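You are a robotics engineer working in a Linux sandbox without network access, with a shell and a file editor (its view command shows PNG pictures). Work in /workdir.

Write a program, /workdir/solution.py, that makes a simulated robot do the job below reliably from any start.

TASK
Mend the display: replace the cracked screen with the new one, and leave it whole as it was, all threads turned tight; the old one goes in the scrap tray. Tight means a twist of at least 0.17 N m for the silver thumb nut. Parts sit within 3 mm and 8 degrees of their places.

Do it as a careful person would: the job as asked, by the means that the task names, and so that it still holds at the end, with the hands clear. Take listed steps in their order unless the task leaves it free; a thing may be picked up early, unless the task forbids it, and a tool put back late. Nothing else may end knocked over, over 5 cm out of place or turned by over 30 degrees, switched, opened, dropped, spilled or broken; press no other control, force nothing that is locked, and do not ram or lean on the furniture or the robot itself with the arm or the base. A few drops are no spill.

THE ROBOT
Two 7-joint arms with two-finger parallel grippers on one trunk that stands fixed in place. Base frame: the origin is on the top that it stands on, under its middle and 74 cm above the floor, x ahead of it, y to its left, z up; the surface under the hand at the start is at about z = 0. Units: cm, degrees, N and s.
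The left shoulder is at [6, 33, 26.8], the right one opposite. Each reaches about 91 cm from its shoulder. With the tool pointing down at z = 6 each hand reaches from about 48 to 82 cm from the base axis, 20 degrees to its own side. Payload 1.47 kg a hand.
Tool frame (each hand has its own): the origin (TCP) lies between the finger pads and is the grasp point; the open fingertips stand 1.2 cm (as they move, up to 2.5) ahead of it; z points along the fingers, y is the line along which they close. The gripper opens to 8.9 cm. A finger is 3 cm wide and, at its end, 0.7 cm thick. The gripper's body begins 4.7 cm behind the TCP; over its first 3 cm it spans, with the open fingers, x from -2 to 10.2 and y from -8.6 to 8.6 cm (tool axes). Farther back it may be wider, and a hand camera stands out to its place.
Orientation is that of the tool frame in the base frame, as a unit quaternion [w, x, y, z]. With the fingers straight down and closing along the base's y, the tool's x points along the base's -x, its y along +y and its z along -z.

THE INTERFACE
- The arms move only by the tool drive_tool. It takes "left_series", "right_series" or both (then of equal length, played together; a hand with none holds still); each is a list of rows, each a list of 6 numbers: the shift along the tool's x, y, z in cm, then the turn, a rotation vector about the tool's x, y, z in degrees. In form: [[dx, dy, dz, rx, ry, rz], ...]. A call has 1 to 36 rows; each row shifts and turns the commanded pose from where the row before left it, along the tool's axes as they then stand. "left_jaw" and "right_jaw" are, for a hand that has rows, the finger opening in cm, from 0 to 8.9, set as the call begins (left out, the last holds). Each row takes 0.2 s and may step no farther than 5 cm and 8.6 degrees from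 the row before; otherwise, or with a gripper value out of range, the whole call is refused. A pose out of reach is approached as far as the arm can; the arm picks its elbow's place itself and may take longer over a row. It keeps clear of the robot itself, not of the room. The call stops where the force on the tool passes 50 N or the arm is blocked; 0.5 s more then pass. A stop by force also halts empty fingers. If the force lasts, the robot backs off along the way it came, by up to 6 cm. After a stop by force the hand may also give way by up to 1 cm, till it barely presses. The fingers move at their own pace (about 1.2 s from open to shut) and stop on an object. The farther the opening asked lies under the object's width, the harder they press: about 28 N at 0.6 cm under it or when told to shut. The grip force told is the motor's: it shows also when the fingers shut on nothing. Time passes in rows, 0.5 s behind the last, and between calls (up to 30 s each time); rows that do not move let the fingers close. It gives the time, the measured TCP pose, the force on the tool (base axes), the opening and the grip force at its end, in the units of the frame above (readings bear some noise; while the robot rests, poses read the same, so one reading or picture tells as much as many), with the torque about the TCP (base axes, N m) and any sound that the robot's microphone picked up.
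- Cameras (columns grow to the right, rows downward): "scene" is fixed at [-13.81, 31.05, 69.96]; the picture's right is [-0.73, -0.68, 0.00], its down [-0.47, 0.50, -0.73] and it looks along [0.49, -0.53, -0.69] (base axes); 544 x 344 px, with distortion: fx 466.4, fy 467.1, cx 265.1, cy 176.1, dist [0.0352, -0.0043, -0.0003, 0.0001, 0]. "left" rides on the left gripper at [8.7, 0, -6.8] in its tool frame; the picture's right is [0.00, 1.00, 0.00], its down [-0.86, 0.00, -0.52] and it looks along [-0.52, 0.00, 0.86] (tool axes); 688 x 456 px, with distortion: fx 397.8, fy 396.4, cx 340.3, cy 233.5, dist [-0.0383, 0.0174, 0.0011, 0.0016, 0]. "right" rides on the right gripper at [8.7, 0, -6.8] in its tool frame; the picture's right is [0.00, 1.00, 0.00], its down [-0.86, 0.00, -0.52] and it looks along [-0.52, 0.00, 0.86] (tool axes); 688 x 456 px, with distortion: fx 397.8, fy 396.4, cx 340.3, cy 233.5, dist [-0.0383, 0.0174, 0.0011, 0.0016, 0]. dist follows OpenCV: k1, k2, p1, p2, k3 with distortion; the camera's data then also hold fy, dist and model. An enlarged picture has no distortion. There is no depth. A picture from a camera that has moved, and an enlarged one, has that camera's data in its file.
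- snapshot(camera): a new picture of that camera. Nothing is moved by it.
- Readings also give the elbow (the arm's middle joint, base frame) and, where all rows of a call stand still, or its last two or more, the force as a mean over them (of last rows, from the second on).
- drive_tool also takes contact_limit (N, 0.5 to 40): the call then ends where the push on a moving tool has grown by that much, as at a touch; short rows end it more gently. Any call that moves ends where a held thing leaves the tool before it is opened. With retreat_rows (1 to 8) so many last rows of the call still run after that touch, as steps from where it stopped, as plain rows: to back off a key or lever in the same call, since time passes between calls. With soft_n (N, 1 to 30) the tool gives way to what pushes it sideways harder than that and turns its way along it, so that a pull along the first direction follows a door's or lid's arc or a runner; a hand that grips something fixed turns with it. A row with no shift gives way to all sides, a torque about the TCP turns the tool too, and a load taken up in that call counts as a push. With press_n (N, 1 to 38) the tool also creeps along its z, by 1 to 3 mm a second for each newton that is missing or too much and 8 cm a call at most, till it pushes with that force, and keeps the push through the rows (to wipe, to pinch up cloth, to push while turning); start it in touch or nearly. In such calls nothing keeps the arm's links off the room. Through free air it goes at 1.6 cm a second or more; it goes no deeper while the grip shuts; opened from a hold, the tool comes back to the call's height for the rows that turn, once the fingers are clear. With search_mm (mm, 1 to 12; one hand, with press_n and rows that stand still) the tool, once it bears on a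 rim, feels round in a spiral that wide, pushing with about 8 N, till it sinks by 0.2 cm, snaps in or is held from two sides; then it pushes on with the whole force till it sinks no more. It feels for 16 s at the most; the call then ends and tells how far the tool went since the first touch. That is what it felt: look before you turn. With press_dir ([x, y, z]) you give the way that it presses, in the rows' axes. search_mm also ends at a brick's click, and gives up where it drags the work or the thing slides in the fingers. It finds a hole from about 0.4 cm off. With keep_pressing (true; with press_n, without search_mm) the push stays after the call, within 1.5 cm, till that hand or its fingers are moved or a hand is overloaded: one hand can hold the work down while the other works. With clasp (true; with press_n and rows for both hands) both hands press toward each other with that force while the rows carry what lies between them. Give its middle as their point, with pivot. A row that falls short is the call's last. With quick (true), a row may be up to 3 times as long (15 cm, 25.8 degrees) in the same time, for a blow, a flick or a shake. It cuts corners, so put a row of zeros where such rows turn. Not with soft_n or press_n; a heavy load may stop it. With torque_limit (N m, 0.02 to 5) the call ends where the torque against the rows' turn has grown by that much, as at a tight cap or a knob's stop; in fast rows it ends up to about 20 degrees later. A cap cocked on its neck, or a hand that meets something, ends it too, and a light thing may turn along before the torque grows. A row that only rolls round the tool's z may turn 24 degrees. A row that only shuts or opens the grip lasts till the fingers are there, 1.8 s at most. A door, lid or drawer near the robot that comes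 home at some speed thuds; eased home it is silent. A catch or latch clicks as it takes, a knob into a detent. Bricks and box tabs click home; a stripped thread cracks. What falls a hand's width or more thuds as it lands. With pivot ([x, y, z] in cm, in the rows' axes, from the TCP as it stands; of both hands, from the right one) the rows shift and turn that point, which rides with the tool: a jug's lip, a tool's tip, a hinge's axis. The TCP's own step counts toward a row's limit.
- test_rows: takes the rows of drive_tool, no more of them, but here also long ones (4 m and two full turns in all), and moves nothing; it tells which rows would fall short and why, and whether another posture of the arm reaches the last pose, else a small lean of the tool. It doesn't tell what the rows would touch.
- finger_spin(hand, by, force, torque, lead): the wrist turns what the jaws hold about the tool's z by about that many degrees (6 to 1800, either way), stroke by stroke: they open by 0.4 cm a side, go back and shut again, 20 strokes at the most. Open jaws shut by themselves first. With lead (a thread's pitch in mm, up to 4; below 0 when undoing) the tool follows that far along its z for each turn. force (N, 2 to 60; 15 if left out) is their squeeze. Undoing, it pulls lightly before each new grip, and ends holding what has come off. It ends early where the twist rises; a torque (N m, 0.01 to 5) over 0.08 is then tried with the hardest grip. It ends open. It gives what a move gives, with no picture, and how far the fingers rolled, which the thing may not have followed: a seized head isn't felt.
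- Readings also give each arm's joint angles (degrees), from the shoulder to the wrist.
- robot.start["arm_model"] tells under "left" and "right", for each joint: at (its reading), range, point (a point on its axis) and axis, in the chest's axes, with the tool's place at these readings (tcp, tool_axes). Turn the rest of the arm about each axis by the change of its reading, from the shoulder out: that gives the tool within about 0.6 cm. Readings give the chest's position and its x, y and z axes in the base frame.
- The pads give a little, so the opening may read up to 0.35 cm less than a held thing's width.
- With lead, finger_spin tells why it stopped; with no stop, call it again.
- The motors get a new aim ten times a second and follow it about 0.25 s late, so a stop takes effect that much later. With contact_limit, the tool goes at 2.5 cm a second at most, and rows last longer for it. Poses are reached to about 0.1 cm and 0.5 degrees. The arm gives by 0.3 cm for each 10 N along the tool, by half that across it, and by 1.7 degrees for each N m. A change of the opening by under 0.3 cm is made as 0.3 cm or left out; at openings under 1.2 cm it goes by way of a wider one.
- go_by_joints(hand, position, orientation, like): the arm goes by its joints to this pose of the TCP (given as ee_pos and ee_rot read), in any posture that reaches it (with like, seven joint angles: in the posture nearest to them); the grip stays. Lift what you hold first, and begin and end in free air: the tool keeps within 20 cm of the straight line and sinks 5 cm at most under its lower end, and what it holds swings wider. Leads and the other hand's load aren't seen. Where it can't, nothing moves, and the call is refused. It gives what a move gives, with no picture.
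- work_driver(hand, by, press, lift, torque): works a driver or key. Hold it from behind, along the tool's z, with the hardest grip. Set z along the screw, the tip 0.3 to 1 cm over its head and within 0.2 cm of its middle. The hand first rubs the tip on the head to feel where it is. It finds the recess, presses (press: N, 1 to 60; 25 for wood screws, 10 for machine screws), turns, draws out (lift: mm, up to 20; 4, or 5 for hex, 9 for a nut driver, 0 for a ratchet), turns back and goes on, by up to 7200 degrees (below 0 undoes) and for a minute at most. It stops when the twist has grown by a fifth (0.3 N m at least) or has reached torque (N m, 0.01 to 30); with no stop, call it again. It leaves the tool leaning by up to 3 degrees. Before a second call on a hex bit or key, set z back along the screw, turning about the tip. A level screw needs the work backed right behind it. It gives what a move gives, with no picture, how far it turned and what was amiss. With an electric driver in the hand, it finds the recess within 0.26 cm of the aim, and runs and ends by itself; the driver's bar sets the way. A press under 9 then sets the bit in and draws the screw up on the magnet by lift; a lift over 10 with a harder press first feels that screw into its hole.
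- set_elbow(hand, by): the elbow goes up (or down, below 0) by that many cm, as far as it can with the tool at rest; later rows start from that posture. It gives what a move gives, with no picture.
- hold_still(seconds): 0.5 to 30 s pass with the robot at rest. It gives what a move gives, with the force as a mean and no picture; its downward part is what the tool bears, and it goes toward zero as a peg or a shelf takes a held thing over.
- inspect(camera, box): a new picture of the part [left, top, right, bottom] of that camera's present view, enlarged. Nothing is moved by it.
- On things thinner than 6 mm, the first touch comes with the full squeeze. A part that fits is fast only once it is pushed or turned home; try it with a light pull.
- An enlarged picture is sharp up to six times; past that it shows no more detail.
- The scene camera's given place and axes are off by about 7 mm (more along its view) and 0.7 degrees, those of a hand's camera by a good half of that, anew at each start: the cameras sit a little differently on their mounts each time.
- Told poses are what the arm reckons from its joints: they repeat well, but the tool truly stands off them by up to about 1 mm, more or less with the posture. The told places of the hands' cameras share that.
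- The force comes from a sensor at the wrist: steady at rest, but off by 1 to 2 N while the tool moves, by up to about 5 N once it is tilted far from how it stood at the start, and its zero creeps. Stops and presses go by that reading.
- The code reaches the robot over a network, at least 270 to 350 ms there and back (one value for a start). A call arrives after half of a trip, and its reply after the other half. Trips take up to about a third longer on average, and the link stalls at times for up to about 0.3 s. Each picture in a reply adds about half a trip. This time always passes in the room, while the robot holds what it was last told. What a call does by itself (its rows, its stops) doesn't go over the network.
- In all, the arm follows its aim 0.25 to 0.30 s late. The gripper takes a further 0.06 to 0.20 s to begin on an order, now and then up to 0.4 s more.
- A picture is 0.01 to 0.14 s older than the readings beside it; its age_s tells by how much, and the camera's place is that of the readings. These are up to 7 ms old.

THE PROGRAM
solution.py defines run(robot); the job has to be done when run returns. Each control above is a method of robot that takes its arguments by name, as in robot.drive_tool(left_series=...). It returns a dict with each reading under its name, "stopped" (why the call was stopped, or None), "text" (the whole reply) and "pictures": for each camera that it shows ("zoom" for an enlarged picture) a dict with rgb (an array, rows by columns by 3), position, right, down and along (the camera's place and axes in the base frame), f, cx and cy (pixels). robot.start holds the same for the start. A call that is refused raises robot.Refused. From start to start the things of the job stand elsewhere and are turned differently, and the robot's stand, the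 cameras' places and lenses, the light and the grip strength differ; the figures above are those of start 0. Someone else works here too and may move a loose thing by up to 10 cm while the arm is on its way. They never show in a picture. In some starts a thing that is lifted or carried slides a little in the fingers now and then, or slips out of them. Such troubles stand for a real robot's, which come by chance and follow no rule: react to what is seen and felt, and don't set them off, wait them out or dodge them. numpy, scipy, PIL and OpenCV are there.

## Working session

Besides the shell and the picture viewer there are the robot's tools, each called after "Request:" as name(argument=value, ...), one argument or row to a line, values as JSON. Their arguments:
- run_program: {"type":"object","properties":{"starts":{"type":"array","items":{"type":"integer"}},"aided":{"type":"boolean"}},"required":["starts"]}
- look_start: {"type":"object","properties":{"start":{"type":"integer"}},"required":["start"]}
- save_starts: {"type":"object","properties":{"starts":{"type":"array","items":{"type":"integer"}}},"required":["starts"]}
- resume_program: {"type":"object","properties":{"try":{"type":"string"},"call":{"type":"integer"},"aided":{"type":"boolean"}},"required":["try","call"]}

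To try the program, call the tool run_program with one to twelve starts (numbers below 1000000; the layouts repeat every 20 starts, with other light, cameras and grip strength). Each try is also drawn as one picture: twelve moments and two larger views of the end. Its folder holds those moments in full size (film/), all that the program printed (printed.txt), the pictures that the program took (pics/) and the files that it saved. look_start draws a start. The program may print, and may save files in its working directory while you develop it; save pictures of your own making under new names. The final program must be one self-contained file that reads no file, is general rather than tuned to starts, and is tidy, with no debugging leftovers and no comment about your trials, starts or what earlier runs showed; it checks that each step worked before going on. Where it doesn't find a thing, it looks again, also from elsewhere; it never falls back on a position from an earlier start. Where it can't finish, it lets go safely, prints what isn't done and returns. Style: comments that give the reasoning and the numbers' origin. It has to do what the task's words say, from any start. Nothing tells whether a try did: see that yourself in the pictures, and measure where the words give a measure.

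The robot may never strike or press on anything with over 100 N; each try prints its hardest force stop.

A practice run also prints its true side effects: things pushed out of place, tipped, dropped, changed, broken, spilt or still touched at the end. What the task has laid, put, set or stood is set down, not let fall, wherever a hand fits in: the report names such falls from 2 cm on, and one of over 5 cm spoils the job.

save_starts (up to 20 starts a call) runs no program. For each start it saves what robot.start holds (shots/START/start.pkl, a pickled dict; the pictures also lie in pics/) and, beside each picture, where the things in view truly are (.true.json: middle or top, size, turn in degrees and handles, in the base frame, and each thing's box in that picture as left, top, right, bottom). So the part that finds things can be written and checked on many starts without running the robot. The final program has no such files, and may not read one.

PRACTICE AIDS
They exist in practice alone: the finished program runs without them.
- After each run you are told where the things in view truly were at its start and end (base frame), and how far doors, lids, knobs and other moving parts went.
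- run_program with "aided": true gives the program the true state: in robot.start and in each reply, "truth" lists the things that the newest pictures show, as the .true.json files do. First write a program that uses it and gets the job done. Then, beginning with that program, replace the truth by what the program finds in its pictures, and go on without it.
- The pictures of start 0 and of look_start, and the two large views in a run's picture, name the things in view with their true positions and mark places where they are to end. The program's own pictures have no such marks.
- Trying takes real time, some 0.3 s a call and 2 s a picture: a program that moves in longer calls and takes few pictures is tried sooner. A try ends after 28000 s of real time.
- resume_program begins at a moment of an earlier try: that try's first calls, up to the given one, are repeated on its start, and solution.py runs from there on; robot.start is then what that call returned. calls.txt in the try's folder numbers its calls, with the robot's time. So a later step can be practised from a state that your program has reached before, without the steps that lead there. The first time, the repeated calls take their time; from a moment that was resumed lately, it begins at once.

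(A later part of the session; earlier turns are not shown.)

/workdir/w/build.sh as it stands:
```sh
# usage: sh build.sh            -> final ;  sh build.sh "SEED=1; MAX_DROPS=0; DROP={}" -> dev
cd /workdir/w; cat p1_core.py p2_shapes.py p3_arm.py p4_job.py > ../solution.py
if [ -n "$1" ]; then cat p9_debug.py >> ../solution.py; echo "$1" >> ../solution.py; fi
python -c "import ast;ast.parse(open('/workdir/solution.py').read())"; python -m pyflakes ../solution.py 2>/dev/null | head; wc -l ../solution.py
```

```bash
cd /workdir/w; sed -n 1,430p p4_job.py
```

```text
# ---------------------------------------------------------------- the bench

CLEARANCE = 1.3     # under a carried thing; a longer slide in the fingers would end in a drop anyway
SLACK = 0.35        # between each open finger and what it is about to take
SNUG = 0.17         # the same once the fingers are round it: little more than their smallest step
NUT_OPEN = 3.4      # lets the fingers swing round a nut's corners
SQUEEZE = 1.05      # closing by this much under a thing's width gives the full grip
LEANS = (-30, -20, -10, 0, 15, 30, 45, 60)    # beyond these the hand's body would meet the table
RAIL_TOP, TRAY_FLOOR = 1.2, 0.4
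PITCH, TURNS = 0.1, 6    # the studs' thread, and how often a nut turns between its start and its seat
TIGHT = 0.27             # N m; 0.17 is asked, the reading wavers by 0.02 and the thread bears 0.4


class Part:
    """A loose thing: where it was last seen, and its height in the finished display."""

    def __init__(self, name, shape, pose, seat, stud=0.0):
        self.name, self.shape, self.pose = name, shape, pose
        self.seat = [stud, 0, seat]
        self.length, self.width, self.height = shape.size
        self.is_nut = shape is NUT
        self.rim = 1.0 if self.is_nut else self.height    # how tall the sides are that the fingers hold
        # How far past the top of those sides the fingers reach at best; things slide by up to 0.7 in them.
        self.full_grip = 1.35 if self.is_nut else min(self.rim + 0.65, 1.25)
        self.in_hand = None     # its place and axes in the tool's frame while it is held
        self.just_sought = False

    def hull(self):
        """The points on which it may rest. A plate's last 2 mm are left out, so that it may abut things."""
        if not self.is_nut:
            return underside(self, margin=-0.2, step=0.7)
        turn = np.radians(np.arange(0, 360, 30))
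        return np.array([(radius * np.cos(a), radius * np.sin(a), z)
                         for radius, z in ((0.7, 0), (1.16, 0.5), (1.16, 1.5)) for a in turn])

    def on_table(self):
        return self.pose[2] < 0.15 and tilt(self.pose) < 3

    def waist(self):
        return to_base(self.pose, [0, 0, self.height - self.rim / 2])

    def overlap(self, place, axes):
        """How far past the top of its sides the fingers reach with the tool at this pose."""
        return (place - self.waist()) @ axes[:, 2] + fingertip(self.width) + self.rim / 2

    def held_pose(self, place, axes):
        return pose_of(place + axes @ self.in_hand[0], axes @ self.in_hand[1])

    def note_grip(self, arm, pose):
        """Keeps where it sits in the hand. The jaws centre and square it across themselves."""
        place, axes = arm.measured()
        turn = axes.T @ frame(pose)
        side = np.array([0, 1 if self.is_nut or turn[1, 1] > 0 else -1, 0])
        up = turn[:, 2] * [1, 0, 1] / np.hypot(turn[0, 2], turn[2, 2])
        self.in_hand = (axes.T @ (pose[:3] - place)) * [1, 0, 1], np.c_[np.cross(side, up), side, up]

    def is_held(self, arm):
        return self.in_hand is not None and arm.opening() > self.width - 0.35

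    def check_held(self, arm):
        if not self.is_held(arm):
            raise Trouble("it is no longer in the fingers")

    def held_turned(self):
        return bool(self.in_hand[1][1, 1] < 0)

    def tool_for(self, pose):
        """The tool's place and axes that bring it, as it is held, to this pose."""
        axes = frame(pose) @ self.in_hand[1].T
        return pose[:3] - axes @ self.in_hand[0], axes


class Relief:
    """The heights of what is known to stand on the table, on a 1 mm grid of 2 m by 2 m."""

    AXIS = np.arange(-1000, 1000, dtype=np.float32) / 10

    def __init__(self, foot):
        """Begins with the leaflet, which rises 26.5 cm over 19.3 cm from its foot (an x for each y)."""
        self.grid = np.clip((self.AXIS[:, None] - np.float32(foot)) * np.float32(26.5 / 19.3), 0, 26.5)

    @staticmethod
    def cells(points):
        return np.clip(np.int32(np.round(np.asarray(points)[..., :2] * 10 + 1000)), 0, 1999)

    def add(self, pose, xs, ys, top):
        """A box in the pose's axes, with its top at that height in them."""
        points = to_base(pose, [(x, y, top) for x in np.arange(xs[0], xs[1] + 0.03, 0.06)
                                for y in np.arange(ys[0], ys[1] + 0.03, 0.06)])
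        np.maximum.at(self.grid, tuple(self.cells(points).T), points[:, 2])

    def add_part(self, part, pose):
        x, y = part.length / 2, part.width / 2
        if part.shape is not BEZEL:
            return self.add(pose, (-x, x), (-y, y), part.height)
        for side in (-1, 1):
            self.add(pose, sorted((3.2 * side, x * side)), (-y, y), part.height)
            self.add(pose, (-x, x), sorted((2.3 * side, y * side)), part.height)

    def under(self, points):
        cells = self.cells(points)
        return self.grid[cells[..., 0], cells[..., 1]]

    def gap(self, points):
        """How far the lowest of these points is above what lies under it."""
        return (points[..., 2] - self.under(points)).min(-1)


def lattice(xs, ys, z, step=0.3):
    """Points that cover a rectangle, edges included."""
    along = [np.linspace(low, high, int(np.ceil((high - low) / step)) + 1) for low, high in (xs, ys)]
    return np.stack(np.meshgrid(*along, [z]), -1).reshape(-1, 3)


def underside(part, margin=0.0, step=0.3):
    x, y = part.length / 2 + margin, part.width / 2 + margin
    return lattice((-x, x), (-y, y), 0, step)


def hand_points(width, slack=SLACK):
    """Points on a hand about a thing of this width, open by slack or shut, in the tool's frame.
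    A finger is 0.7 thick at its end and twice that from 0.9 higher up."""
    finger = np.vstack([lattice((-1.5, 1.5), (width / 2 + 0.15, width / 2 + slack + thick), fingertip(width) - up, 0.2)
                        for up, thick in ((0, 0.75), (0.85, 1.45))])
    body = [lattice((back, 10.2), (-8.6, 8.6), z, 1.0) for back, z in ((-2, -4.7), (-5, -10))]
    wrist = lattice((-12.5, 12.5), (-6, 6), -24.7, 2.0)    # it is 5 cm thick and cranked by 7.6 cm
    return np.vstack([finger, finger * [1, -1, 1], *body, wrist])


def has_room(part, pose, relief):
    """Whether a hand could take a part that lay level at this pose, with 2 mm to spare on each side."""
    height = fingertip(part.width) + min(part.height - 0.3, 0.5)
    return relief.gap(to_base(pose, hand_points(part.width, SLACK + 0.2) @ FLIP + height * UP)) > 0


def slant(axis):
    """Degrees between an axis and the vertical."""
    return np.degrees(np.arccos(np.clip(axis[2], -1, 1)))


def landing_cost(nut, place, axes, lean):
    """How badly a fallen nut, gripped with the tool at this pose, would land when set down with that lean:
    by the slant that it is left with, and by how far it falls if a finger meets the table first."""
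    turn = down(0, lean) @ axes.T
    lowest = ((to_base(nut.pose, nut.hull()) - place) @ turn[2]).min()
    finger = min(down(0, lean)[2] @ [x, 0, fingertip(nut.width)] for x in (-1.5, 1.5))
    return max(slant(turn @ frame(nut.pose)[:, 2]), 10) / 10 + 3 * max(lowest - finger, 0)


# ---------------------------------------------------------------- the job

class Job:
    def __init__(self, robot):
        self.left, self.right = Arm(robot, "left", swivel=0), Arm(robot, "right", swivel=20)
        self.parts, self.attempt = [], 0
        self.undone = ["take off the nuts, the bezel and the window", "put the cracked screen in the scrap tray",
                       "fit the new screen, the window and the bezel", "put on the nuts and tighten them"]

    def do(self):
        self.survey()
        for part in (*self.nuts, self.bezel, self.window):
            self.persist(self.lay, self.left, part, self.parking[part])
        self.undone.pop(0)
        self.scrap()
        self.undone.pop(0)
        for part in (self.new, self.window, self.bezel):
            self.persist(self.fit, self.left, part)
        self.undone.pop(0)
        for nut in self.nuts:
            self.persist(self.screw_on, self.left, nut)
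        for nut in self.nuts:
            self.persist(self.tighten, self.left, nut)
        self.inspect()
        self.undone.pop(0)

    def persist(self, step, arm, part, *more):
        """Tries a step until it works. After a trouble it frees the hand and seeks the part anew."""
        for self.attempt in range(15):
            try:
                if self.attempt:
                    self.let_go(arm, part)
                    self.seek(arm, part)
                    if not part.is_nut:
                        self.check_neighbours(arm, part)
                return step(arm, part, *more)
            except Trouble as trouble:
                print(f"{part.name}: {trouble}; trying again")
        raise GiveUp(f"no attempt with the {part.name} worked")

    # ------------------------------------------------------------ getting to know the bench

    def park_right(self):
        """Folds the right arm up high, where it leaves the whole bench to the left one."""
        self.right.rise(16)
        self.right.swing([0, -22, 0, 78, 0, 100, self.right.read("joint angles")[6]])

    def survey(self):
        arm = self.left
        self.park_right()
        # The leaflet stands 26.5 high, so the hand turns round above that.
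        arm.rise(35)
        arm.move([30, arm.place[1], 35], down(90))
        views, found = [], {}
        for place in ([38, -14, 33], [38, 0, 35], [36, -26, 31], [48, -10, 36]):
            arm.hover(place, down(180))
            views.append(arm.look())
            arm.lens.learn_table(views[0])
            middle = flat(place[0] - 10, place[1], 0, 90)
            self.display, match = locate(views[-1:], CLOSED, middle, [25, 18, 0, 90, 0, 0])
            if match >= CLOSED.sure - 0.2:    # the camera's mount is not yet known
                break
        else:
            raise GiveUp("the display was not found")
        self.lookout = arm.place, arm.axes
        self.display = self.calibrate(arm, CLOSED, self.display)
        self.jig = self.display
        self.overview = views[-1]
        self.rack = self.find_fixture(RACK, "rack", flat(*self.display[:2], 0, 0), [20, 28, 0, 90, 0, 0])
        self.tray = self.find_fixture(TRAY, "scrap tray", flat(*self.display[:2], 0, 180), [20, 28, 0, 90, 0, 0])
        self.leaflet = self.find_leaflet()

        def stacked(name, shape, seat, stud=0.0):
            return Part(name, shape, shifted(self.display, [stud, 0, seat]), seat, stud)

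        self.nuts = [stacked("first nut", NUT, 4.2, -STUD_X), stacked("second nut", NUT, 4.2, STUD_X)]
        self.bezel, self.window = stacked("bezel", BEZEL, 3.4), stacked("window", WINDOW, 3.0)
        self.old = stacked("cracked screen", SCREEN, 2.2)
        on_rack = shifted(self.rack, [0, 0, RAIL_TOP, 90])
        self.new = Part("new screen", SCREEN, on_rack, 2.2)
        self.parts = [*self.nuts, self.bezel, self.window, self.old, self.new]
        self.new.pose, match = locate([self.overview], SCREEN, on_rack, [2, 9, 0, 180, 0, 0])
        self.new.pose = self.new.pose if match >= SCREEN.sure else on_rack
        arm.hover([*self.new.pose[:2], HOVER], down(self.display[3]))
        if not self.recognise(arm, self.new):
            self.seek(arm, self.new)
        self.plan_places()

    def calibrate(self, arm, shape, pose):
        """Learns the error of the camera's mount, and with it the thing's true pose, from views
        at several heights and headings: only the right mount makes them all agree."""
        marks = np.array([[x, 0, shape.size[2]] for x in (-STUD_X, STUD_X)])
        for _ in range(3):
            views, seen = [], []
            for height, yaw in ((16, 180), (13, 135), (13, 60), (19, 90), (11, 90)):
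                try:
                    arm.hover([*pose[:2], height], down(yaw))
                except Trouble:
                    continue
                view = arm.look()
                found, match = locate([view], shape, pose, [2, 2, 1.2, 5, 0, 0])
                if match >= shape.sure:
                    views.append(view)
                    seen.append(view.project(to_base(found, marks)))
            if len(views) < 3:
                continue

            def miss(x):
                points = to_base(shifted(pose, [x[6], x[7], 0, x[8]]), marks)
                # The mount is off by about 0.4 cm and 0.4 degrees.
                return np.r_[np.ravel([view.project(points, x[:6]) for view in views]) - np.ravel(seen), x[:6] / 0.4]

            x = least_squares(miss, np.zeros(9), loss="soft_l1").x
            arm.lens.error = x[:6]
            pose, share = refine(views, shape, shifted(pose, [x[6], x[7], 0, x[8]]), [0.5, 0.5, 0, 2, 0, 0], arm.lens)
            if share >= 0.7:
                return pose
        raise GiveUp(f"the views of the {arm.hand} camera do not agree")

    def find_fixture(self, shape, name, guess, spread):
        """Finds the rack or the tray in the overview, or failing that from either side of it."""
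        view = self.overview
        for aside in (12, -12, None):
            pose, match = locate([view], shape, guess, spread)
            if match >= shape.sure:
                return pose
            if aside:
                self.left.hover(self.lookout[0] + [0, aside, 0], self.lookout[1])
                view = self.left.look()
        raise GiveUp(f"the {name} was not found")

    def find_leaflet(self):
        """For each y, where the bare table ends beyond the rack, less 4 mm for the overview's error.
        What the overview doesn't show counts as taken."""
        xs = self.rack[0] + np.arange(10.8, 25, 0.1)
        ground = np.stack(np.broadcast_arrays(xs, Relief.AXIS[:, None], 0), -1)
        bare = View.sample(self.overview.maps(3)[View.BINS + TABLE], self.overview.project(ground)) > 0.5
        return xs[0] + 0.1 * np.cumprod(bare, 1).sum(1) - 0.4

    def relief(self, *without, studs=True):
        relief = Relief(self.leaflet)
        relief.add(self.jig, (-8.15, 8.15), (-4.45, 4.45), 0.6)
        relief.add(self.jig, (-7.2, 7.2), (-3.6, 3.6), 1.4)
        relief.add(self.display, (-6.6, 6.6), (-3, 3), 2.2)
        for x in (-STUD_X, STUD_X) * studs:
            relief.add(self.display, (x - 0.3, x + 0.3), (-0.3, 0.3), STUD_TOP)
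        relief.add(self.rack, (-10, 10), (-5, 5), 0.3)
        relief.add(self.tray, (-9.5, 9.5), (-6, 6), TRAY_FLOOR)
        for side in (-1, 1):
            relief.add(self.rack, (-10, 10), sorted((3.2 * side, 4 * side)), RAIL_TOP)
            relief.add(self.tray, (-9.5, 9.5), sorted((5.5 * side, 6 * side)), 2.2)
            relief.add(self.tray, sorted((9 * side, 9.5 * side)), (-6, 6), 2.2)
        for part in self.parts:
            if part not in without:
                relief.add_part(part, part.pose)
        return relief

    def plan_places(self):
        """Chooses where each part waits and how the cracked screen gets to the tray."""
        # The rack has room for three plates with 1.75 cm between them for a finger. It is filled from its
        # far end, so that no plate is carried over another.
        first, relief = to_own(self.rack, self.new.pose[:3])[0], self.relief()
        self.parking = {}
        for part, step in ((self.new, 0), (self.window, 7.15), (self.bezel, 14.7)):
            x = first - np.copysign(step, first)
            slot = shifted(self.rack, [x, 0, RAIL_TOP, 90])
            if abs(x) < 9.2 and (part is self.new or has_room(part, slot, relief)):
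                self.parking[part] = slot
        # Inside the tray's walls, screen and open fingers have 2 cm to spare along it and 1 cm across.
        spots = [shifted(self.tray, [x, y, TRAY_FLOOR]) for y in (0, -0.9, 0.9) for x in (0, -1.8, 1.8)]
        spots = [(arm, spot) for arm in (self.left, self.right) for spot in spots if self.in_reach(arm, spot)]
        if not spots:
            raise GiveUp("neither arm reaches the tray")
        self.scrap_arm, self.scrap_spot = spots[0]
        # Other places lie beside the display, on the side away from the robot and off the plates' way.
        if self.scrap_arm is self.right:
            self.parking[self.old] = self.bare_spot(self.old, relief, [-6.5, -9.5], self.left, self.right)
        for part in (self.window, self.bezel, *self.nuts):
            if part not in self.parking:
                self.parking[part] = self.bare_spot(part, relief, [part.seat[0], -8], self.left)

    @staticmethod
    def in_reach(arm, pose):
        return all(arm.reaches(np.array([*pose[:2], z]), down(pose[3])) for z in (3, HOVER))

    def bare_spot(self, part, relief, wish, *arms):
        """Takes the pose nearest to wish (along and across the display) where the overview shows
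        bare table for the part and for the fingers beside it."""
        room = lattice((-part.length / 2 - 1, part.length / 2 + 1), (-part.width / 2 - 1.8, part.width / 2 + 1.8), 0)
        table = self.overview.maps(3)[View.BINS + TABLE]
        for offset in sorted(lattice((-12, 12), (-12, 12), 0, 0.5), key=np.linalg.norm):
            pose = shifted(self.display, offset + [*wish, 0])
            points = to_base(pose, room)
            if (not relief.under(points).any() and View.sample(table, self.overview.project(points)).min() > 0.5
                    and has_room(part, pose, relief) and all(self.in_reach(arm, pose) for arm in arms)):
                relief.add_part(part, pose)
                return pose
        raise GiveUp(f"there is no room to put the {part.name} down")

    # ------------------------------------------------------------ finding parts

    def on_studs(self, part):
        off = to_own(self.display, part.pose[:3]) - part.seat
        square = part.is_nut or abs(wrap(part.pose[3] - self.display[3], 180)) < 3
        return np.hypot(off[0], off[1]) < 0.45 and square and tilt(part.pose) == 0

    def recognise(self, arm, part):
        """Looks whether a level part is still about where it was, and notes its exact pose."""
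        play = 0.3 if self.on_studs(part) else 1.0
        pose, match = locate([arm.look()], part.shape, part.pose, [play, play, 0, 0 if part.is_nut else 7 * play, 0, 0])
        if match >= part.shape.sure:
            part.pose = pose
        return match >= part.shape.sure

    def check_unmoved(self, arm, part):
        """A leaning part, or one that was just seen from several sides, gains nothing from one more picture."""
        if tilt(part.pose) == 0 and not self.recognise(arm, part) and not part.just_sought:
            raise Trouble("it is not where it was")

    def confirm(self, arm, part, goal):
        """Sees that a part lies at goal: from above or, where that leaves a doubt, from several sides."""
        part.pose = flat(*part.pose[:2], goal[2], part.pose[3])
        if not self.recognise(arm, part):
            self.seek(arm, part)
        if apart(part.pose, goal) > 1.5 or abs(part.pose[2] - goal[2]) > 0.25 or tilt(part.pose) > 0:
            raise Trouble("it does not lie where it was put")

    def settler(self, part, *ignored):
        """For search: lets poses of the part sink onto the bench, and tells which would stay so,
        being borne on every side of the middle. A stud may bear a plate or go through it."""
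        bench, with_studs = self.relief(part, *ignored, studs=False), self.relief(part, *ignored)
        hull = np.float32(part.hull())
        twins = [other.pose for other in self.parts if other is not part and other.shape is part.shape]

        def settle(poses):
            heights, stay = [], []
            for batch in np.array_split(poses, len(poses) // 1000 + 1):
                lean, turn = (np.float32(frame(batch * keep).swapaxes(1, 2)) for keep in ([0] * 4 + [1, 1], [1] * 4 + [0, 0]))
                leaning = hull @ lean
                points = leaning @ turn + np.float32(batch[:, None, :3] * [1, 1, 0])
                heights.append(-bench.gap(points))
                borne = points[..., 2] + heights[-1][:, None] - with_studs.under(points) < 0.6
                off = leaning - leaning.mean(1, keepdims=True)
                stay.append(np.all([(borne & (side * off[..., k] > -0.3)).any(1) for k in (0, 1) for side in (-1, 1)], 0))
            alone = [np.hypot(*(poses[:, :2] - twin[:2]).T) > 1.5 for twin in twins]
            return np.concatenate(heights), np.all([np.concatenate(stay), *alone], 0)

        return settle

    def whereabouts(self, part, wide):
        """Where a lost part may be, as (guess, spread, settle) for search: level and up to 12 cm off,
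        leaning on something near where it fell, or hanging on the studs."""
        last, settle = flat(*part.pose[:4]), self.settler(part)
        hanging = (STUD_TOP - part.seat[2]) / 2
        on_studs = shifted(self.display, np.add(part.seat, [0, 0, hanging]))
        if part.is_nut:
            return [(last, [12, 12, 0, 0, 0, 0], settle), (on_studs, [0.3, 0.3, hanging, 0, 0, 0], None),
                    (last + [0, 0, 0, 0, 0, 90], [12 if wide else 7] * 2 + [0, 180, 0, 90], settle)]
        any_yaw = 180 if part.shape is SCREEN else 90
        on_studs[3] = last[3] - wrap(last[3] - self.display[3], 180)
        # A plate that lies level where a nut stood has pushed that nut away.
        return [(last, [12, 12, 0, any_yaw, 0, 0], self.settler(part, *self.nuts)),
                (on_studs, [2, 2, hanging + 0.2, 20, 8, 12], None),
                (last, [10, 10, 0, any_yaw, 35, 60] if wide else [6, 6, 0, 35, 35, 60], settle)]

    def look_round(self, arm, point, height):
        """Views from several sides. For the leaflet's sake the hand stays 4 cm short of its foot,
        and ahead of the display it keeps its camera on the robot's side."""
        point = [min(point[0], self.leaflet[Relief.cells(point)[1]] - 4), point[1]]
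        ahead = arm is self.left and point[0] > self.display[0] + 6
        return arm.look_round(point, height, (-20, 35, 90) if ahead else (20, 90, 145, 200))

    def seek(self, arm, part):
        """Finds a part that has been moved or has fallen, however it lies: first from high up, then from close by.
        A match that is only just sure stands unless a wider search finds a better one."""
        shape = TUMBLED_NUT if part.is_nut else part.shape
        close = [0.6, 0.6, 0.6, 40, 25, 25] if part.is_nut else [0.6, 0.6, 0.6, 5, 5, 10]
        results = [(part.pose, 0.0)]
        for height, wide in ((18, False), (24, True), (15, True)):
```

```bash
cd /workdir/w; sed -n 431,850p p4_job.py
```

```text
            views = self.look_round(arm, part.pose, height)
            found = [locate(views, shape, *place) for place in self.whereabouts(part, wide)] if views else []
            for pose, match in sorted(found, key=lambda result: -result[1])[:2]:
                views = self.look_round(arm, pose, HOVER) if match >= 0.78 * shape.sure else []
                # From afar it is hard to tell on which side of a nut's head its hub is.
                guesses = [pose, np.r_[to_base(pose, [0, 0, 2]), pose[3:] + [0, 0, 180]]][:1 + part.is_nut]
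                results += [locate(views, shape, guess, close) for guess in guesses if views]
                pose, match = max(results, key=lambda result: result[1])
                if match >= shape.sure + 0.12:
                    break
            pose, match = max(results, key=lambda result: result[1])
            if match >= shape.sure + 0.12 * (not wide):
                part.pose, part.just_sought = self.levelled(part, pose), True
                return
        raise GiveUp(f"the {part.name} was not found")

    def check_neighbours(self, arm, part):
        """A plate that fell or was dragged may have pushed a waiting part aside, or may hide it."""
        for other in self.parts:
            if other is not part and not self.on_studs(other) and apart(other.pose, part.pose) < 10:
                with contextlib.suppress(Trouble, GiveUp):
                    arm.hover([*other.pose[:2], HOVER], down(self.display[3]), 8.9)
                    if tilt(other.pose) > 0 or not self.recognise(arm, other):
                        self.seek(arm, other)
                other.just_sought = False

    def levelled(self, part, pose):
        """A pose that is level within the camera's error is taken as level, and as resting on what is under it."""
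        off = to_own(self.display, pose[:3]) - part.seat
        if part is self.window and np.hypot(*off[:2]) < 0.6 and off[2] < 0.35 and tilt(pose) < 8:
            # In its seat the screen's edges blur the window's, so the error is far greater there.
            return shifted(self.display, [*part.seat, 180 * (abs(wrap(pose[3] - self.display[3])) > 90)])
        level = flat(*pose[:3], self.display[3] if part.is_nut else pose[3])
        floor = self.settler(part, *self.nuts)(level[None])[0][0]
        rests = abs(pose[2] - floor) < 0.18
        level[2] = floor if rests else pose[2]
        # The edge of a thing beside it can tilt a plate's fit by 4 degrees, but hardly lifts its middle.
        return level if tilt(pose) < (12 if part.is_nut else 5.5 if rests else 2) else pose

    def find_studs(self, arm, opening=7.0):
        """Measures the studs anew: the case has 1 mm of play in its jig and a hole has as little."""
        arm.hover([*self.display[:2], HOVER], down(self.display[3]), opening)
        for _ in range(2):
            pose, match = locate([arm.look()], STUDS, self.display, [0.25, 0.25, 0, 2, 0, 0])
            if match >= STUDS.sure:
                self.display = pose
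                return

    # ------------------------------------------------------------ taking, carrying and setting down

    def attitudes(self, part):
        """The tool axes with which a part can be gripped."""
        if not part.is_nut:
            return [frame(part.pose) @ down(turn) for turn in (0, 180)]
        if tilt(part.pose) == 0:
            return [down(self.display[3] + turn) for turn in range(-120, 180, 15)]
        # The fingers must close across a fallen nut's axis.
        axis = frame(part.pose)[:, 2]
        toward = np.degrees(np.arctan2(axis[1], axis[0]))
        yaws = range(-30, 270, 30) if slant(axis) > 168 else (toward, toward + 180)
        return [down(yaw, lean) for yaw in yaws for lean in LEANS[:-1]]

    def plan_grip(self, arm, part):
        """The best pose (place, axes) for the open hand round a part, 1 mm clear of all else, or None.
        A deep grip outlasts a slide in the fingers, and one at the middle hangs level."""
        relief, hand = self.relief(part), hand_points(part.width)
        stations = (0, 0.4, 0.9) if part.is_nut else (0, 1.5, 3, 4.5, 5.5)
        chance = np.random.default_rng(self.attempt)    # so that a grip that has failed is not tried for ever
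        options = []
        for axes, along in itertools.product(self.attitudes(part), np.union1d(stations, np.negative(stations))):
            for overlap in np.arange(part.full_grip, 0.24, -0.1):
                place = part.waist() + axes @ [along, 0, overlap - part.rim / 2 - fingertip(part.width)]
                if all(relief.gap(place + (hand - back * UP) @ axes.T) > 0.09 for back in (0, 1, 2, 4)):
                    cost = 0.2 * abs(along) - overlap + abs(heading(axes) - self.display[3]) / 200
                    if part.is_nut and tilt(part.pose) > 0:
                        cost += min(landing_cost(part, place, axes, lean) for lean in LEANS)
                    options.append((cost + 0.15 * max(self.attempt - 2, 0) * chance.random(), place, axes))
        return arm.cheapest(options)

    def take(self, arm, part):
        """Grips a part. One that lies badly is first put right."""
        opening, loose = part.width + 2 * SLACK, not self.on_studs(part)
        if part.is_nut and not loose:
            return self.unscrew(arm, part)
        if not loose:
            # The studs show more sharply than a plate on them does.
            self.find_studs(arm, opening)
            part.pose = flat(*self.display[:2], part.pose[2], part.pose[3] - wrap(part.pose[3] - self.display[3], 180))
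        grip = self.plan_grip(arm, part)
        if grip is None:
            self.make_room(arm, part)
            raise Trouble("there was no room for the fingers")
        place, axes = to_own(part.pose, grip[0]), frame(part.pose).T @ grip[1]

        def approach(back):
            return to_base(part.pose, place - back * axes[:, 2]), frame(part.pose) @ axes

        if loose:
            arm.hover([*approach(5)[0][:2], HOVER], down(heading(grip[1])), opening)
            self.check_unmoved(arm, part)
        arm.follow(line((arm.place, arm.axes), approach(5), 3) + line(approach(5), approach(2), 1.5))
        if loose:
            self.check_unmoved(arm, part)
            arm.move(*approach(2))
        part.just_sought = False
        if arm.move(*approach(0), step=0.4, contact_limit=5) and part.overlap(*arm.measured()) < 0.2:
            raise Trouble("the fingers met something")
        # Drawn in, the fingers fit into narrower gaps, and they feel their way as deep as there is room.
        deeper = part.full_grip - part.overlap(arm.place, arm.axes)
        if deeper > 0.15:
            arm.move(arm.place + deeper * arm.axes[:, 2], jaw=part.width + 2 * SNUG, step=0.1, contact_limit=2.5)
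        arm.grip(part.width - SQUEEZE)
        if abs(arm.opening() - part.width) > 0.25:
            raise Trouble("the fingers did not close on it")
        part.note_grip(arm, part.pose)
        if part.is_nut and tilt(part.pose) > 0:
            self.stand_up(arm, part)
            raise Trouble("it had fallen over")

    def stand_up(self, arm, nut):
        """Sets a fallen nut down with the hand leaning so as to leave it as upright as can be. From under
        38 degrees it falls onto its hub; one that was upside down comes to lie on its side first."""
        costs = {lean: landing_cost(nut, *arm.measured(), lean) for lean in LEANS}
        head, spot = nut.in_hand[0] + nut.in_hand[1][:, 2], self.parking[nut]
        nut.in_hand = head + [0, 0, 1.3], FLIP    # it travels like a ball under the upright hand
        self.carry(arm, nut, spot)
        relief, hand = self.relief(nut), hand_points(nut.width)
        options = []
        for yaw, lean in itertools.product(range(0, 241, 20), LEANS):
            axes = down(yaw, lean)
            place = spot[:3] + 2.2 * UP - axes @ head
            points = place + hand @ axes.T
            if relief.gap(points) > 0.2 and relief.gap(points[points[:, 2] > 3]) > 1.5:
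                options.append((costs[lean] + abs(yaw - 110) / 500, place, axes))
        place, axes = arm.cheapest(options) or (arm.place, arm.axes)
        arm.rise(place[2] + 3)
        arm.move(place + 3 * UP, axes)
        arm.move(place, step=1.0)
        arm.move(place - 2 * UP, step=0.15, contact_limit=2.5)
        self.release(arm, nut)

    def make_room(self, arm, part):
        """Moves a waiting nut away from a plate that can't be gripped or, if none is near, slides the part free."""
        level = flat(*part.pose[:4])
        for nut in self.nuts:
            if not part.is_nut and not self.on_studs(nut) and (np.abs(to_own(level, nut.pose[:3])[:2]) < [12, 7]).all():
                relief = self.relief(nut)
                relief.add(level, (-12, 12), (-7, 7), 1.0)
                self.parking[nut] = self.bare_spot(nut, relief, [-11, -3], arm, self.left)
                return self.persist(self.lay, arm, nut, self.parking[nut])
        return self.drag(arm, part)

    def ways_out(self, part):
        """Slides that bring a part to lie level with room for the fingers, shortest first.
        It may sink on the way but not climb."""
        shifts = lattice((-12, 12), (0, 0) if part.on_table() else (-9, 9), 0, 0.5) @ frame(flat(*part.pose[:4])).T
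        shifts = np.array(sorted(shifts[np.linalg.norm(shifts, axis=1) > 0.9], key=np.linalg.norm))
        ends = flat(*part.pose[:4]) + np.c_[shifts, 0 * shifts]
        ends[:, 2], stays = self.settler(part)(ends)
        relief, below = self.relief(part), to_base(part.pose, part.hull())
        below = below[below[:, 2] > relief.under(below) - 0.25]    # the rest touch already
        stations = (0, -3, 3, -5, 5) if part.on_table() and not part.is_nut else (0,)
        for shift, end in zip(shifts[stays], ends[stays]):
            if (relief.gap(below + np.linspace([0, 0, 0], shift, 25)[:, None]).min() > -0.25
                    and any(has_room(part, shifted(end, [along]), relief) for along in stations)):
                yield shift

    def drag(self, arm, part):
        """Slides a part free with the fingertips. They slip on it sooner than it slips on the table, so there
        they push it by an end. Elsewhere they press on top of it, spread so that it doesn't turn."""
        opening = 0 if part.on_table() or part.is_nut else 7.5
        relief, hand = self.relief(part), hand_points(opening)
        across = frame(part.pose)[:, 1]
        for shift in self.ways_out(part):
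            if part.on_table():
                way = shift / np.linalg.norm(shift)
                tips, travel = part.pose[:3] - (part.length / 2 + 1.4) * way, shift + 0.7 * way
            else:
                # Pressing on a slope would wedge the part tighter, so the tips reach 0.4 over its top edge.
                upper = np.sign(across[2]) * (abs(across[2]) > 0.15)
                tips = to_base(part.pose, [0, upper * part.width / 2, part.height]) - 1.1 * upper * across * [1, 1, 0]
                travel = shift
            place = tips + fingertip(opening) * UP
            options = [(-relief.gap(place + travel + hand[hand[:, 2] < -4] @ axes.T), place, axes)
                       for axes in (down(part.pose[3] - 90), down(part.pose[3] + 90))]
            pose = arm.cheapest([option for option in options if relief.gap(place + hand @ option[2].T) > -0.1])
            if pose is not None:
                break
        else:
            raise Trouble("it lies where the fingers can't take it")
        arm.hover([*place[:2], HOVER], pose[1], opening)
        arm.move(place + UP)
        arm.move(place - UP, step=0.2, contact_limit=2.5)
        arm.move(arm.place + travel, step=0.1, press_n=4.5)
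        part.pose = flat(*(part.pose[:3] + shift), part.pose[3])
        arm.rise(HOVER)

    def carry(self, arm, part, goal):
        """Lifts the part and brings it over goal, no higher than the way needs: should it slip,
        it falls the least. It passes the studs lengthwise, so that it would not roll off them."""
        relief, below = self.relief(part), underside(part, margin=1.0)
        start = part.held_pose(arm.place, arm.axes)
        lift = CLEARANCE
        if tilt(start) > 2:
            # A leaning part goes straight up, off any stud, before it is turned level.
            arm.move(arm.place + max(0.5 - relief.gap(to_base(start, below)), CLEARANCE) * UP, step=0.5)
            start, lift = part.held_pose(arm.place, arm.axes), 0
        stops = [start, goal]
        for here, there in ((start, goal), (goal, start)):
            along = to_own(self.display, there[:3])[0]
            if not part.is_nut and apart(here, self.display) < 1 and abs(along) > 13:
                stops.insert(1, flat(*shifted(self.display, [13 * np.sign(along)])[:3], here[3]))
        tools = [part.tool_for(flat(*stop[:2], 0, stop[3])) for stop in stops]
        way = tools[:1] + [pose for a, b in zip(tools, tools[1:]) for pose in line(a, b, 2.0)]
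        need = np.array([relief.under(to_base(part.held_pose(*pose), below)).max() + CLEARANCE for pose in way])
        need[0] = max(need[0], start[2] + lift)
        # Each height holds for a row before and after it, since rows cut corners; slopes are 1.5 cm a row.
        rows_off = np.abs(np.arange(len(way))[:, None] - np.arange(len(way)))
        heights = (need - 1.5 * np.maximum(rows_off - 1, 0)).max(1)
        way = [(place + height * UP, axes) for (place, axes), height in zip(way, heights)]
        arm.follow(line((arm.place, arm.axes), way[0], 0.5) + way)
        part.check_held(arm)

    def lower(self, arm, part, goal, step):
        """Lowers the part until it, or a fingertip that reaches below it, touches. Gives how much higher
        than foreseen the hand has stayed: more than nothing if the part has caught or has slid down."""
        place, axes = part.tool_for(goal)
        arm.move([*arm.place[:2], place[2] - 0.4], step=step, contact_limit=2.5)
        part.check_held(arm)
        return arm.place[2] - place[2] + min(self.relief(part).gap(place + hand_points(part.width, 0) @ axes.T), 0)

    def set_down(self, arm, part, goal):
        # Either way round will do, so the hand ends with the goal's own heading.
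        goal = shifted(goal, [0, 0, 0, 180 * part.held_turned()])
        self.carry(arm, part, goal)
        self.lower(arm, part, goal, 0.12)
        self.release(arm, part)

    def release(self, arm, part):
        if part.in_hand is not None:
            part.pose, part.in_hand = part.held_pose(*arm.measured()), None
        arm.grip(min(max(arm.opening(), part.width) + 2 * (SLACK if part.is_nut else SNUG), 8.9))
        if slant(-arm.axes[:, 2]) > 3:
            arm.move(arm.place - 4 * arm.axes[:, 2])
        arm.rise(HOVER)

    def let_go(self, arm, part):
        """Frees the hand after a trouble. A part that is still held goes to its waiting place or, failing that, the table."""
        if not part.is_held(arm):
            return self.release(arm, part)
        spot = self.parking.get(part)
        if spot is None or apart(arm.place, spot) < 2:
            spot = self.bare_spot(part, self.relief(part), [0, -10], arm)
        self.set_down(arm, part, spot)

    def lay(self, arm, part, goal):
        """Moves a part to a resting place and sees that it lies there."""
        self.take(arm, part)
        self.set_down(arm, part, goal)
        self.confirm(arm, part, goal)

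    def scrap(self):
        """Takes the cracked screen to the tray, by way of the right hand where the left can't reach."""
        self.left.hover([*self.display[:2], HOVER], down(self.display[3]))
        view = self.left.look()
        ways = [locate([view], SCREEN, shifted(self.display, [*self.old.seat, turn]), [0.3, 0.3, 0, 2, 0, 0])
                for turn in (0, 180)]
        self.slot_turned = ways[1][1] > ways[0][1]
        self.old.pose = ways[int(self.slot_turned)][0]
        if self.scrap_arm is self.left:
            return self.persist(self.lay, self.left, self.old, self.scrap_spot)
        self.persist(self.lay, self.left, self.old, self.parking[self.old])
        self.left.hover([30, 15, 35], down(90))
        place = np.array([*self.old.pose[:2], 28])
        self.right.swing(self.right.joints_for(place, down(90)), place, down(90))
        self.right.lens.learn_table(self.right.look())
        self.old.pose = self.calibrate(self.right, SCREEN, self.old.pose)
        self.persist(self.lay, self.right, self.old, self.scrap_spot)
        self.park_right()

    # ------------------------------------------------------------ studs and nuts

    def over_studs(self, arm, part, seat):
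        """Fetches a part and lowers it over the studs to the height seat, feeling for the holes if it catches."""
        self.find_studs(arm)
        self.take(arm, part)
        # The new screen's slot has to meet the plug as the cracked one's did; the rest fits either way round.
        turned = self.slot_turned if part is self.new else part.held_turned()
        goal = shifted(self.display, [part.seat[0], 0, seat, 180 * turned])
        self.carry(arm, part, goal)
        # A nut that misses its stud stays only 0.26 higher; a plate that misses stays 1.7 or more higher.
        step, leeway = (0.06, 0.12) if part.is_nut else (0.15, 0.25)
        if self.lower(arm, part, goal, step) < leeway:
            return goal
        for _ in range(2):
            arm.drive([STILL] * 3, press_n=4, search_mm=3)
            sank = "it sank" in (arm.ended or "")
            if self.lower(arm, part, goal, step) < (CLEARANCE if sank or not part.is_nut else leeway):
                return goal
        raise Trouble("it does not go over the studs")

    def fit(self, arm, part):
        goal = self.over_studs(arm, part, part.seat[2])
        self.release(arm, part)
        if part is self.window:
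            # Its outline falls on the screen's, so the touch at the seat's height tells more than a picture.
            part.pose = goal
        else:
            self.confirm(arm, part, goal)
        if not self.on_studs(part):
            raise Trouble("it does not lie in its seat")

    def find_nut(self, arm, nut):
        arm.hover([*nut.pose[:2], HOVER], down(self.display[3]), NUT_OPEN)
        self.check_unmoved(arm, nut)
        nut.just_sought = False

    def begin_strokes(self, arm, nut, way):
        """Puts the open fingers round a nut on its stud, rolled back for the longest stroke that way.
        A stroke is a multiple of 30 degrees, so that each new grip meets two of the twelve flats."""
        arm.move([*nut.pose[:2], nut.pose[2] + 0.35 + fingertip(nut.width)], jaw=NUT_OPEN)
        back, on = arm.free_roll()
        arm.spin(back if way > 0 else on)
        return (on - back) // 30 * 30

    def unscrew(self, arm, nut):
        """Turns a nut off its thread and ends holding it."""
        self.find_nut(arm, nut)
        stroke = self.begin_strokes(arm, nut, -1)
        empty, above = arm.weight(), arm.place[2] - nut.pose[2]
        top = nut.seat[2] + PITCH * TURNS
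        for _ in range(int((TURNS + 3) * 360 / stroke)):
            start, height = nut.pose[2], nut.pose[2] + PITCH * stroke / 360
            nut.pose[2] = min(height, top)
            if height < top + 0.02:
                arm.spin(-stroke, start - height, nut.width - SQUEEZE)
            else:
                # The thread lets go when the nut is pulled as it turns. One that still holds lifts
                # an end of the display, which adds 1.6 N or more to the nut's own 0.3 N.
                arm.spin(30 - stroke, start - height, nut.width - SQUEEZE)
                arm.move(arm.place + 0.25 * UP)
                arm.spin(-30)
                if arm.weight() - empty < 1.15:
                    arm.move(arm.place + 0.5 * UP)
                    if arm.weight() - empty < 1.15:
                        break
                arm.move([*arm.place[:2], top + above])
            arm.spin(stroke, arm.place[2] - nut.pose[2] - above, NUT_OPEN)
        else:
            raise Trouble("it does not come off")
        nut.pose[2] = height + 0.75
        nut.note_grip(arm, nut.pose)
        arm.spin(heading(arm.axes) - self.display[3])

    def screw_on(self, arm, nut):
        """Sets a nut on its stud and runs it down until it meets the bezel."""
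        self.over_studs(arm, nut, nut.seat[2] + PITCH * TURNS)
        nut.pose, nut.in_hand = shifted(self.display, [nut.seat[0], 0, nut.seat[2] + PITCH * TURNS]), None
        arm.grip(NUT_OPEN)
        stroke = self.begin_strokes(arm, nut, 1)
        height, sink = arm.place[2], PITCH * stroke / 360
        lowest = height - PITCH * TURNS
        for _ in range(int((TURNS + 3) * 360 / stroke)):
            if arm.spin(stroke, sink, nut.width - SQUEEZE, torque_limit=0.12):
                break
            height = max(height - sink, lowest)
            arm.spin(-stroke, arm.place[2] - height, NUT_OPEN)
        arm.grip(NUT_OPEN)
        arm.spin(heading(arm.axes) - self.display[3])
        arm.rise(HOVER)
        pose, match = locate([arm.look()], NUT, shifted(self.display, nut.seat), [0.3, 0.3, 0.8, 0, 0, 0])
        if match < NUT.sure or pose[2] > nut.seat[2] + 0.3:
            raise Trouble("it has not run down its thread")
        nut.pose = shifted(self.display, nut.seat)

    def tighten(self, arm, nut):
        """Turns a seated nut on in small steps, each of about 0.02 N m, until the wrist feels it tight."""
        self.find_nut(arm, nut)
        for _ in range(3):
            arm.move([*nut.pose[:2], nut.pose[2] + 0.35 + fingertip(nut.width)], down(135))
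            idle = arm.read("wrist_torque")[2]
            arm.grip(0)
            for _ in range(26):
                arm.spin(3)
                if arm.read("wrist_torque")[2] - idle >= TIGHT:
                    return self.release(arm, nut)
            arm.grip(NUT_OPEN)
        raise Trouble("it does not get tight")

    def inspect(self):
        """Withdraws the hand and sees the display whole and the cracked screen in the tray."""
        self.left.hover(*self.lookout, jaw=8.9)
        view = self.left.look()
        for shape, pose, name in ((CLOSED, self.display, "display"), (SCREEN, self.old.pose, self.old.name)):
            if locate([view], shape, pose, [0.5, 0.5, 0, 3, 0, 0])[1] < shape.sure:
                print(f"The {name} does not look as it should in the last picture.")

    def abandon(self):
        """Sets down what is still held, right where it is, and lifts the hands clear."""
        for arm in (self.left, self.right):
            if arm.place[2] <= HOVER + 1:
                if arm.read("gripper_force") > 5 and any(part.in_hand is not None for part in self.parts):
                    arm.move([*arm.place[:2], 1.5], step=0.15, contact_limit=2.5)
                arm.grip(min(arm.opening() + 2 * SLACK, 8.9))
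                arm.rise(HOVER)


def run(robot):
    job = Job(robot)
    try:
        job.do()
        print("The display is mended.")
    except (GiveUp, Trouble, robot.Refused) as reason:
        print(f"Stopped: {reason}. Not done: {'; '.join(job.undone)}.")
        with contextlib.suppress(Trouble, robot.Refused):
            job.abandon()
```

```bash
cd /workdir/w; sh build.sh "SEED=1; MAX_DROPS=0; DROP={}"; cat ev.sh
```

```text
1660 ../solution.py
for d in "$@"; do echo "== $d"; grep -E "DROPPED|trying again|SOUGHT|Stopped|mended|does not look|Trace|Error|REFUSED|real |stand_up|drag|way_out|RECOVERED|out of reach|GiveUp" /workdir/runs/$d/printed.txt | sed -e 's/  */ /g' -e 's/; trying again//' | cut -c1-150; done
```

Request:
run_program(
  starts=[51,55,54,62,67,69,71,74,75,78,88,60],
)

```text
start 51: the program ran to its end; ended at 760 s after 339 calls; force stops 0; side effects: none; picture: runs/056_start51/film.png
truly, at the start (base frame, cm): new screen middle [25.5, 5.5, 1.6], turned -87.0 degrees; clear cover window middle [28.0, -14.0, 3.2], turned -90.0 degrees; black front bezel middle [28.0, -14.0, 3.8], turned -90.0 degrees; silver thumb nut middle [28.0, -8.4, 4.9], turned -90.0 degrees; silver thumb nut middle [28.0, -19.6, 4.9], turned -90.0 degrees; cracked screen middle [28.0, -14.0, 2.6], turned -90.0 degrees; scrap tray top [31.5, -34.0, 0.4], turned -90.0 degrees; scrap tray middle [31.5, -34.0, 1.1], turned -90.0 degrees; display leaflet middle [57.4, -6.3, 13.3], turned -96.0 degrees; panel back case middle [28.0, -14.0, 2.9], turned -90.0 degrees; yellow die spring middle [35.5, 22.5, 1.9], turned -90.0 degrees; black stop cap middle [41.5, 22.5, 0.9], turned -90.0 degrees
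truly, at the end (base frame, cm): new screen middle [28.0, -13.9, 2.6], turned -90.0 degrees; clear cover window middle [28.0, -14.0, 3.2], turned -90.0 degrees; black front bezel middle [28.0, -13.9, 3.8], turned -90.0 degrees; silver thumb nut middle [28.1, -8.4, 4.9], turned -9.0 degrees; silver thumb nut middle [28.0, -19.6, 4.9], turned -9.0 degrees; cracked screen middle [29.8, -33.2, 0.8], turned 0.0 degrees; scrap tray top [31.5, -34.0, 0.4], turned -90.0 degrees; display leaflet middle [57.4, -6.3, 13.3], turned -96.0 degrees; panel back case middle [28.0, -14.0, 2.9], turned -90.0 degrees; scrap tray middle [31.5, -34.0, 1.1], turned -90.0 degrees
                                                                                                                                                                                                                                                                                                                                                                                                                                                                                                                                                                                                                                                                                                                                                                                                                                                                                                                                                                                                                                                                                                                                                                                                                                                                                                                                                                                                                                                                                                                                                                                                                                                                                                                                                                                                    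                                                                                                                                                                                                                                                                                                                                                                                                                                                                                                                                                                                                                                                                                                                                                                                              .

start 55: the program ran to its end; ended at 758 s after 378 calls; force stops 0; side effects: none; picture: runs/056_start55/film.png
truly, at the start (base frame, cm): new screen middle [25.5, 0.5, 1.6], turned -87.0 degrees; clear cover window middle [28.0, -19.0, 3.2], turned -90.0 degrees; black front bezel middle [28.0, -19.0, 3.8], turned -90.0 degrees; silver thumb nut middle [28.0, -13.4, 4.9], turned -90.0 degrees; silver thumb nut middle [28.0, -24.6, 4.9], turned -90.0 degrees; cracked screen middle [28.0, -19.0, 2.6], turned -90.0 degrees; scrap tray top [31.5, -39.0, 0.4], turned -90.0 degrees; display leaflet middle [54.3, -7.0, 13.3], turned -92.0 degrees; scrap tray middle [31.5, -39.0, 1.1], turned -90.0 degrees; panel back case middle [28.0, -19.0, 2.9], turned -90.0 degrees; pilot punch middle [28.9, 15.6, 1.8], turned -90.0 degrees; yellow die spring middle [35.5, 17.5, 1.9], turned -90.0 degrees; black stop cap middle [41.5, 17.5, 0.9], turned -90.0 degrees; yellow die spring middle [35.5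, 24.0, 1.9], turned -90.0 degrees; black stop cap middle [41.5, 24.0, 0.9], turned -90.0 degrees
truly, at the end (base frame, cm): new screen middle [28.1, -19.0, 2.6], turned -91.0 degrees; clear cover window middle [28.1, -19.1, 3.2], turned -91.0 degrees; black front bezel middle [28.1, -19.0, 3.8], turned -91.0 degrees; silver thumb nut middle [28.1, -13.4, 4.9], turned -14.0 degrees; silver thumb nut middle [28.0, -24.6, 4.9], turned -9.0 degrees; cracked screen middle [31.3, -39.2, 0.8], turned 0.0 degrees; scrap tray top [31.5, -39.0, 0.4], turned -90.0 degrees; display leaflet middle [54.3, -7.0, 13.3], turned -92.0 degrees; panel back case middle [28.0, -19.0, 2.9], turned -91.0 degrees; scrap tray middle [31.5, -39.0, 1.1], turned -90.0 degrees; pilot punch middle [28.9, 15.6, 1.8], turned -90.0 degrees; yellow die spring middle [35.5, 17.5, 1.9], turned -90.0 degrees
                                                                                                                                                                                                                                                                                                                                                                                                                                                                                                                                                                                                                                                                                                                                                                                                                                                                                                                                                                                                                                                                                                                                                                                                                                                                                                                                                                                                                                                                                                                                                                  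                                                                                                                                                                                                                                                                                                                                                                                                                                                                                                                                                                                                                                                                                                                                                                                                                                                                                                                                                                                                                                .

start 54: the program ran to its end; ended at 748 s after 370 calls; force stops 0; side effects: none; picture: runs/056_start54/film.png
truly, at the start (base frame, cm): new screen middle [20.5, 5.5, 1.6], turned -87.0 degrees; clear cover window middle [23.0, -14.0, 3.2], turned -90.0 degrees; black front bezel middle [23.0, -14.0, 3.8], turned -90.0 degrees; silver thumb nut middle [23.0, -8.4, 4.9], turned -90.0 degrees; silver thumb nut middle [23.0, -19.6, 4.9], turned -90.0 degrees; cracked screen middle [23.0, -14.0, 2.6], turned -90.0 degrees; scrap tray top [26.5, -34.0, 0.4], turned -90.0 degrees; display leaflet middle [52.0, -9.6, 13.3], turned -82.0 degrees; scrap tray middle [26.5, -34.0, 1.1], turned -90.0 degrees; panel back case middle [23.0, -14.0, 2.9], turned -90.0 degrees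; black stop cap middle [36.5, 22.5, 0.9], turned -90.0 degrees; yellow die spring middle [30.5, 22.5, 1.9], turned -90.0 degrees
truly, at the end (base frame, cm): new screen middle [23.0, -13.9, 2.6], turned -90.0 degrees; clear cover window middle [23.0, -14.0, 3.2], turned -91.0 degrees; black front bezel middle [23.0, -14.0, 3.8], turned -91.0 degrees; silver thumb nut middle [23.1, -8.4, 4.9], turned -7.0 degrees; silver thumb nut middle [23.0, -19.6, 4.9], turned -7.0 degrees; cracked screen middle [27.0, -33.9, 0.8], turned 0.0 degrees; scrap tray top [26.5, -34.0, 0.4], turned -90.0 degrees; display leaflet middle [52.0, -9.6, 13.3], turned -82.0 degrees; panel back case middle [23.0, -14.0, 2.9], turned -91.0 degrees; scrap tray middle [26.5, -34.0, 1.1], turned -90.0 degrees
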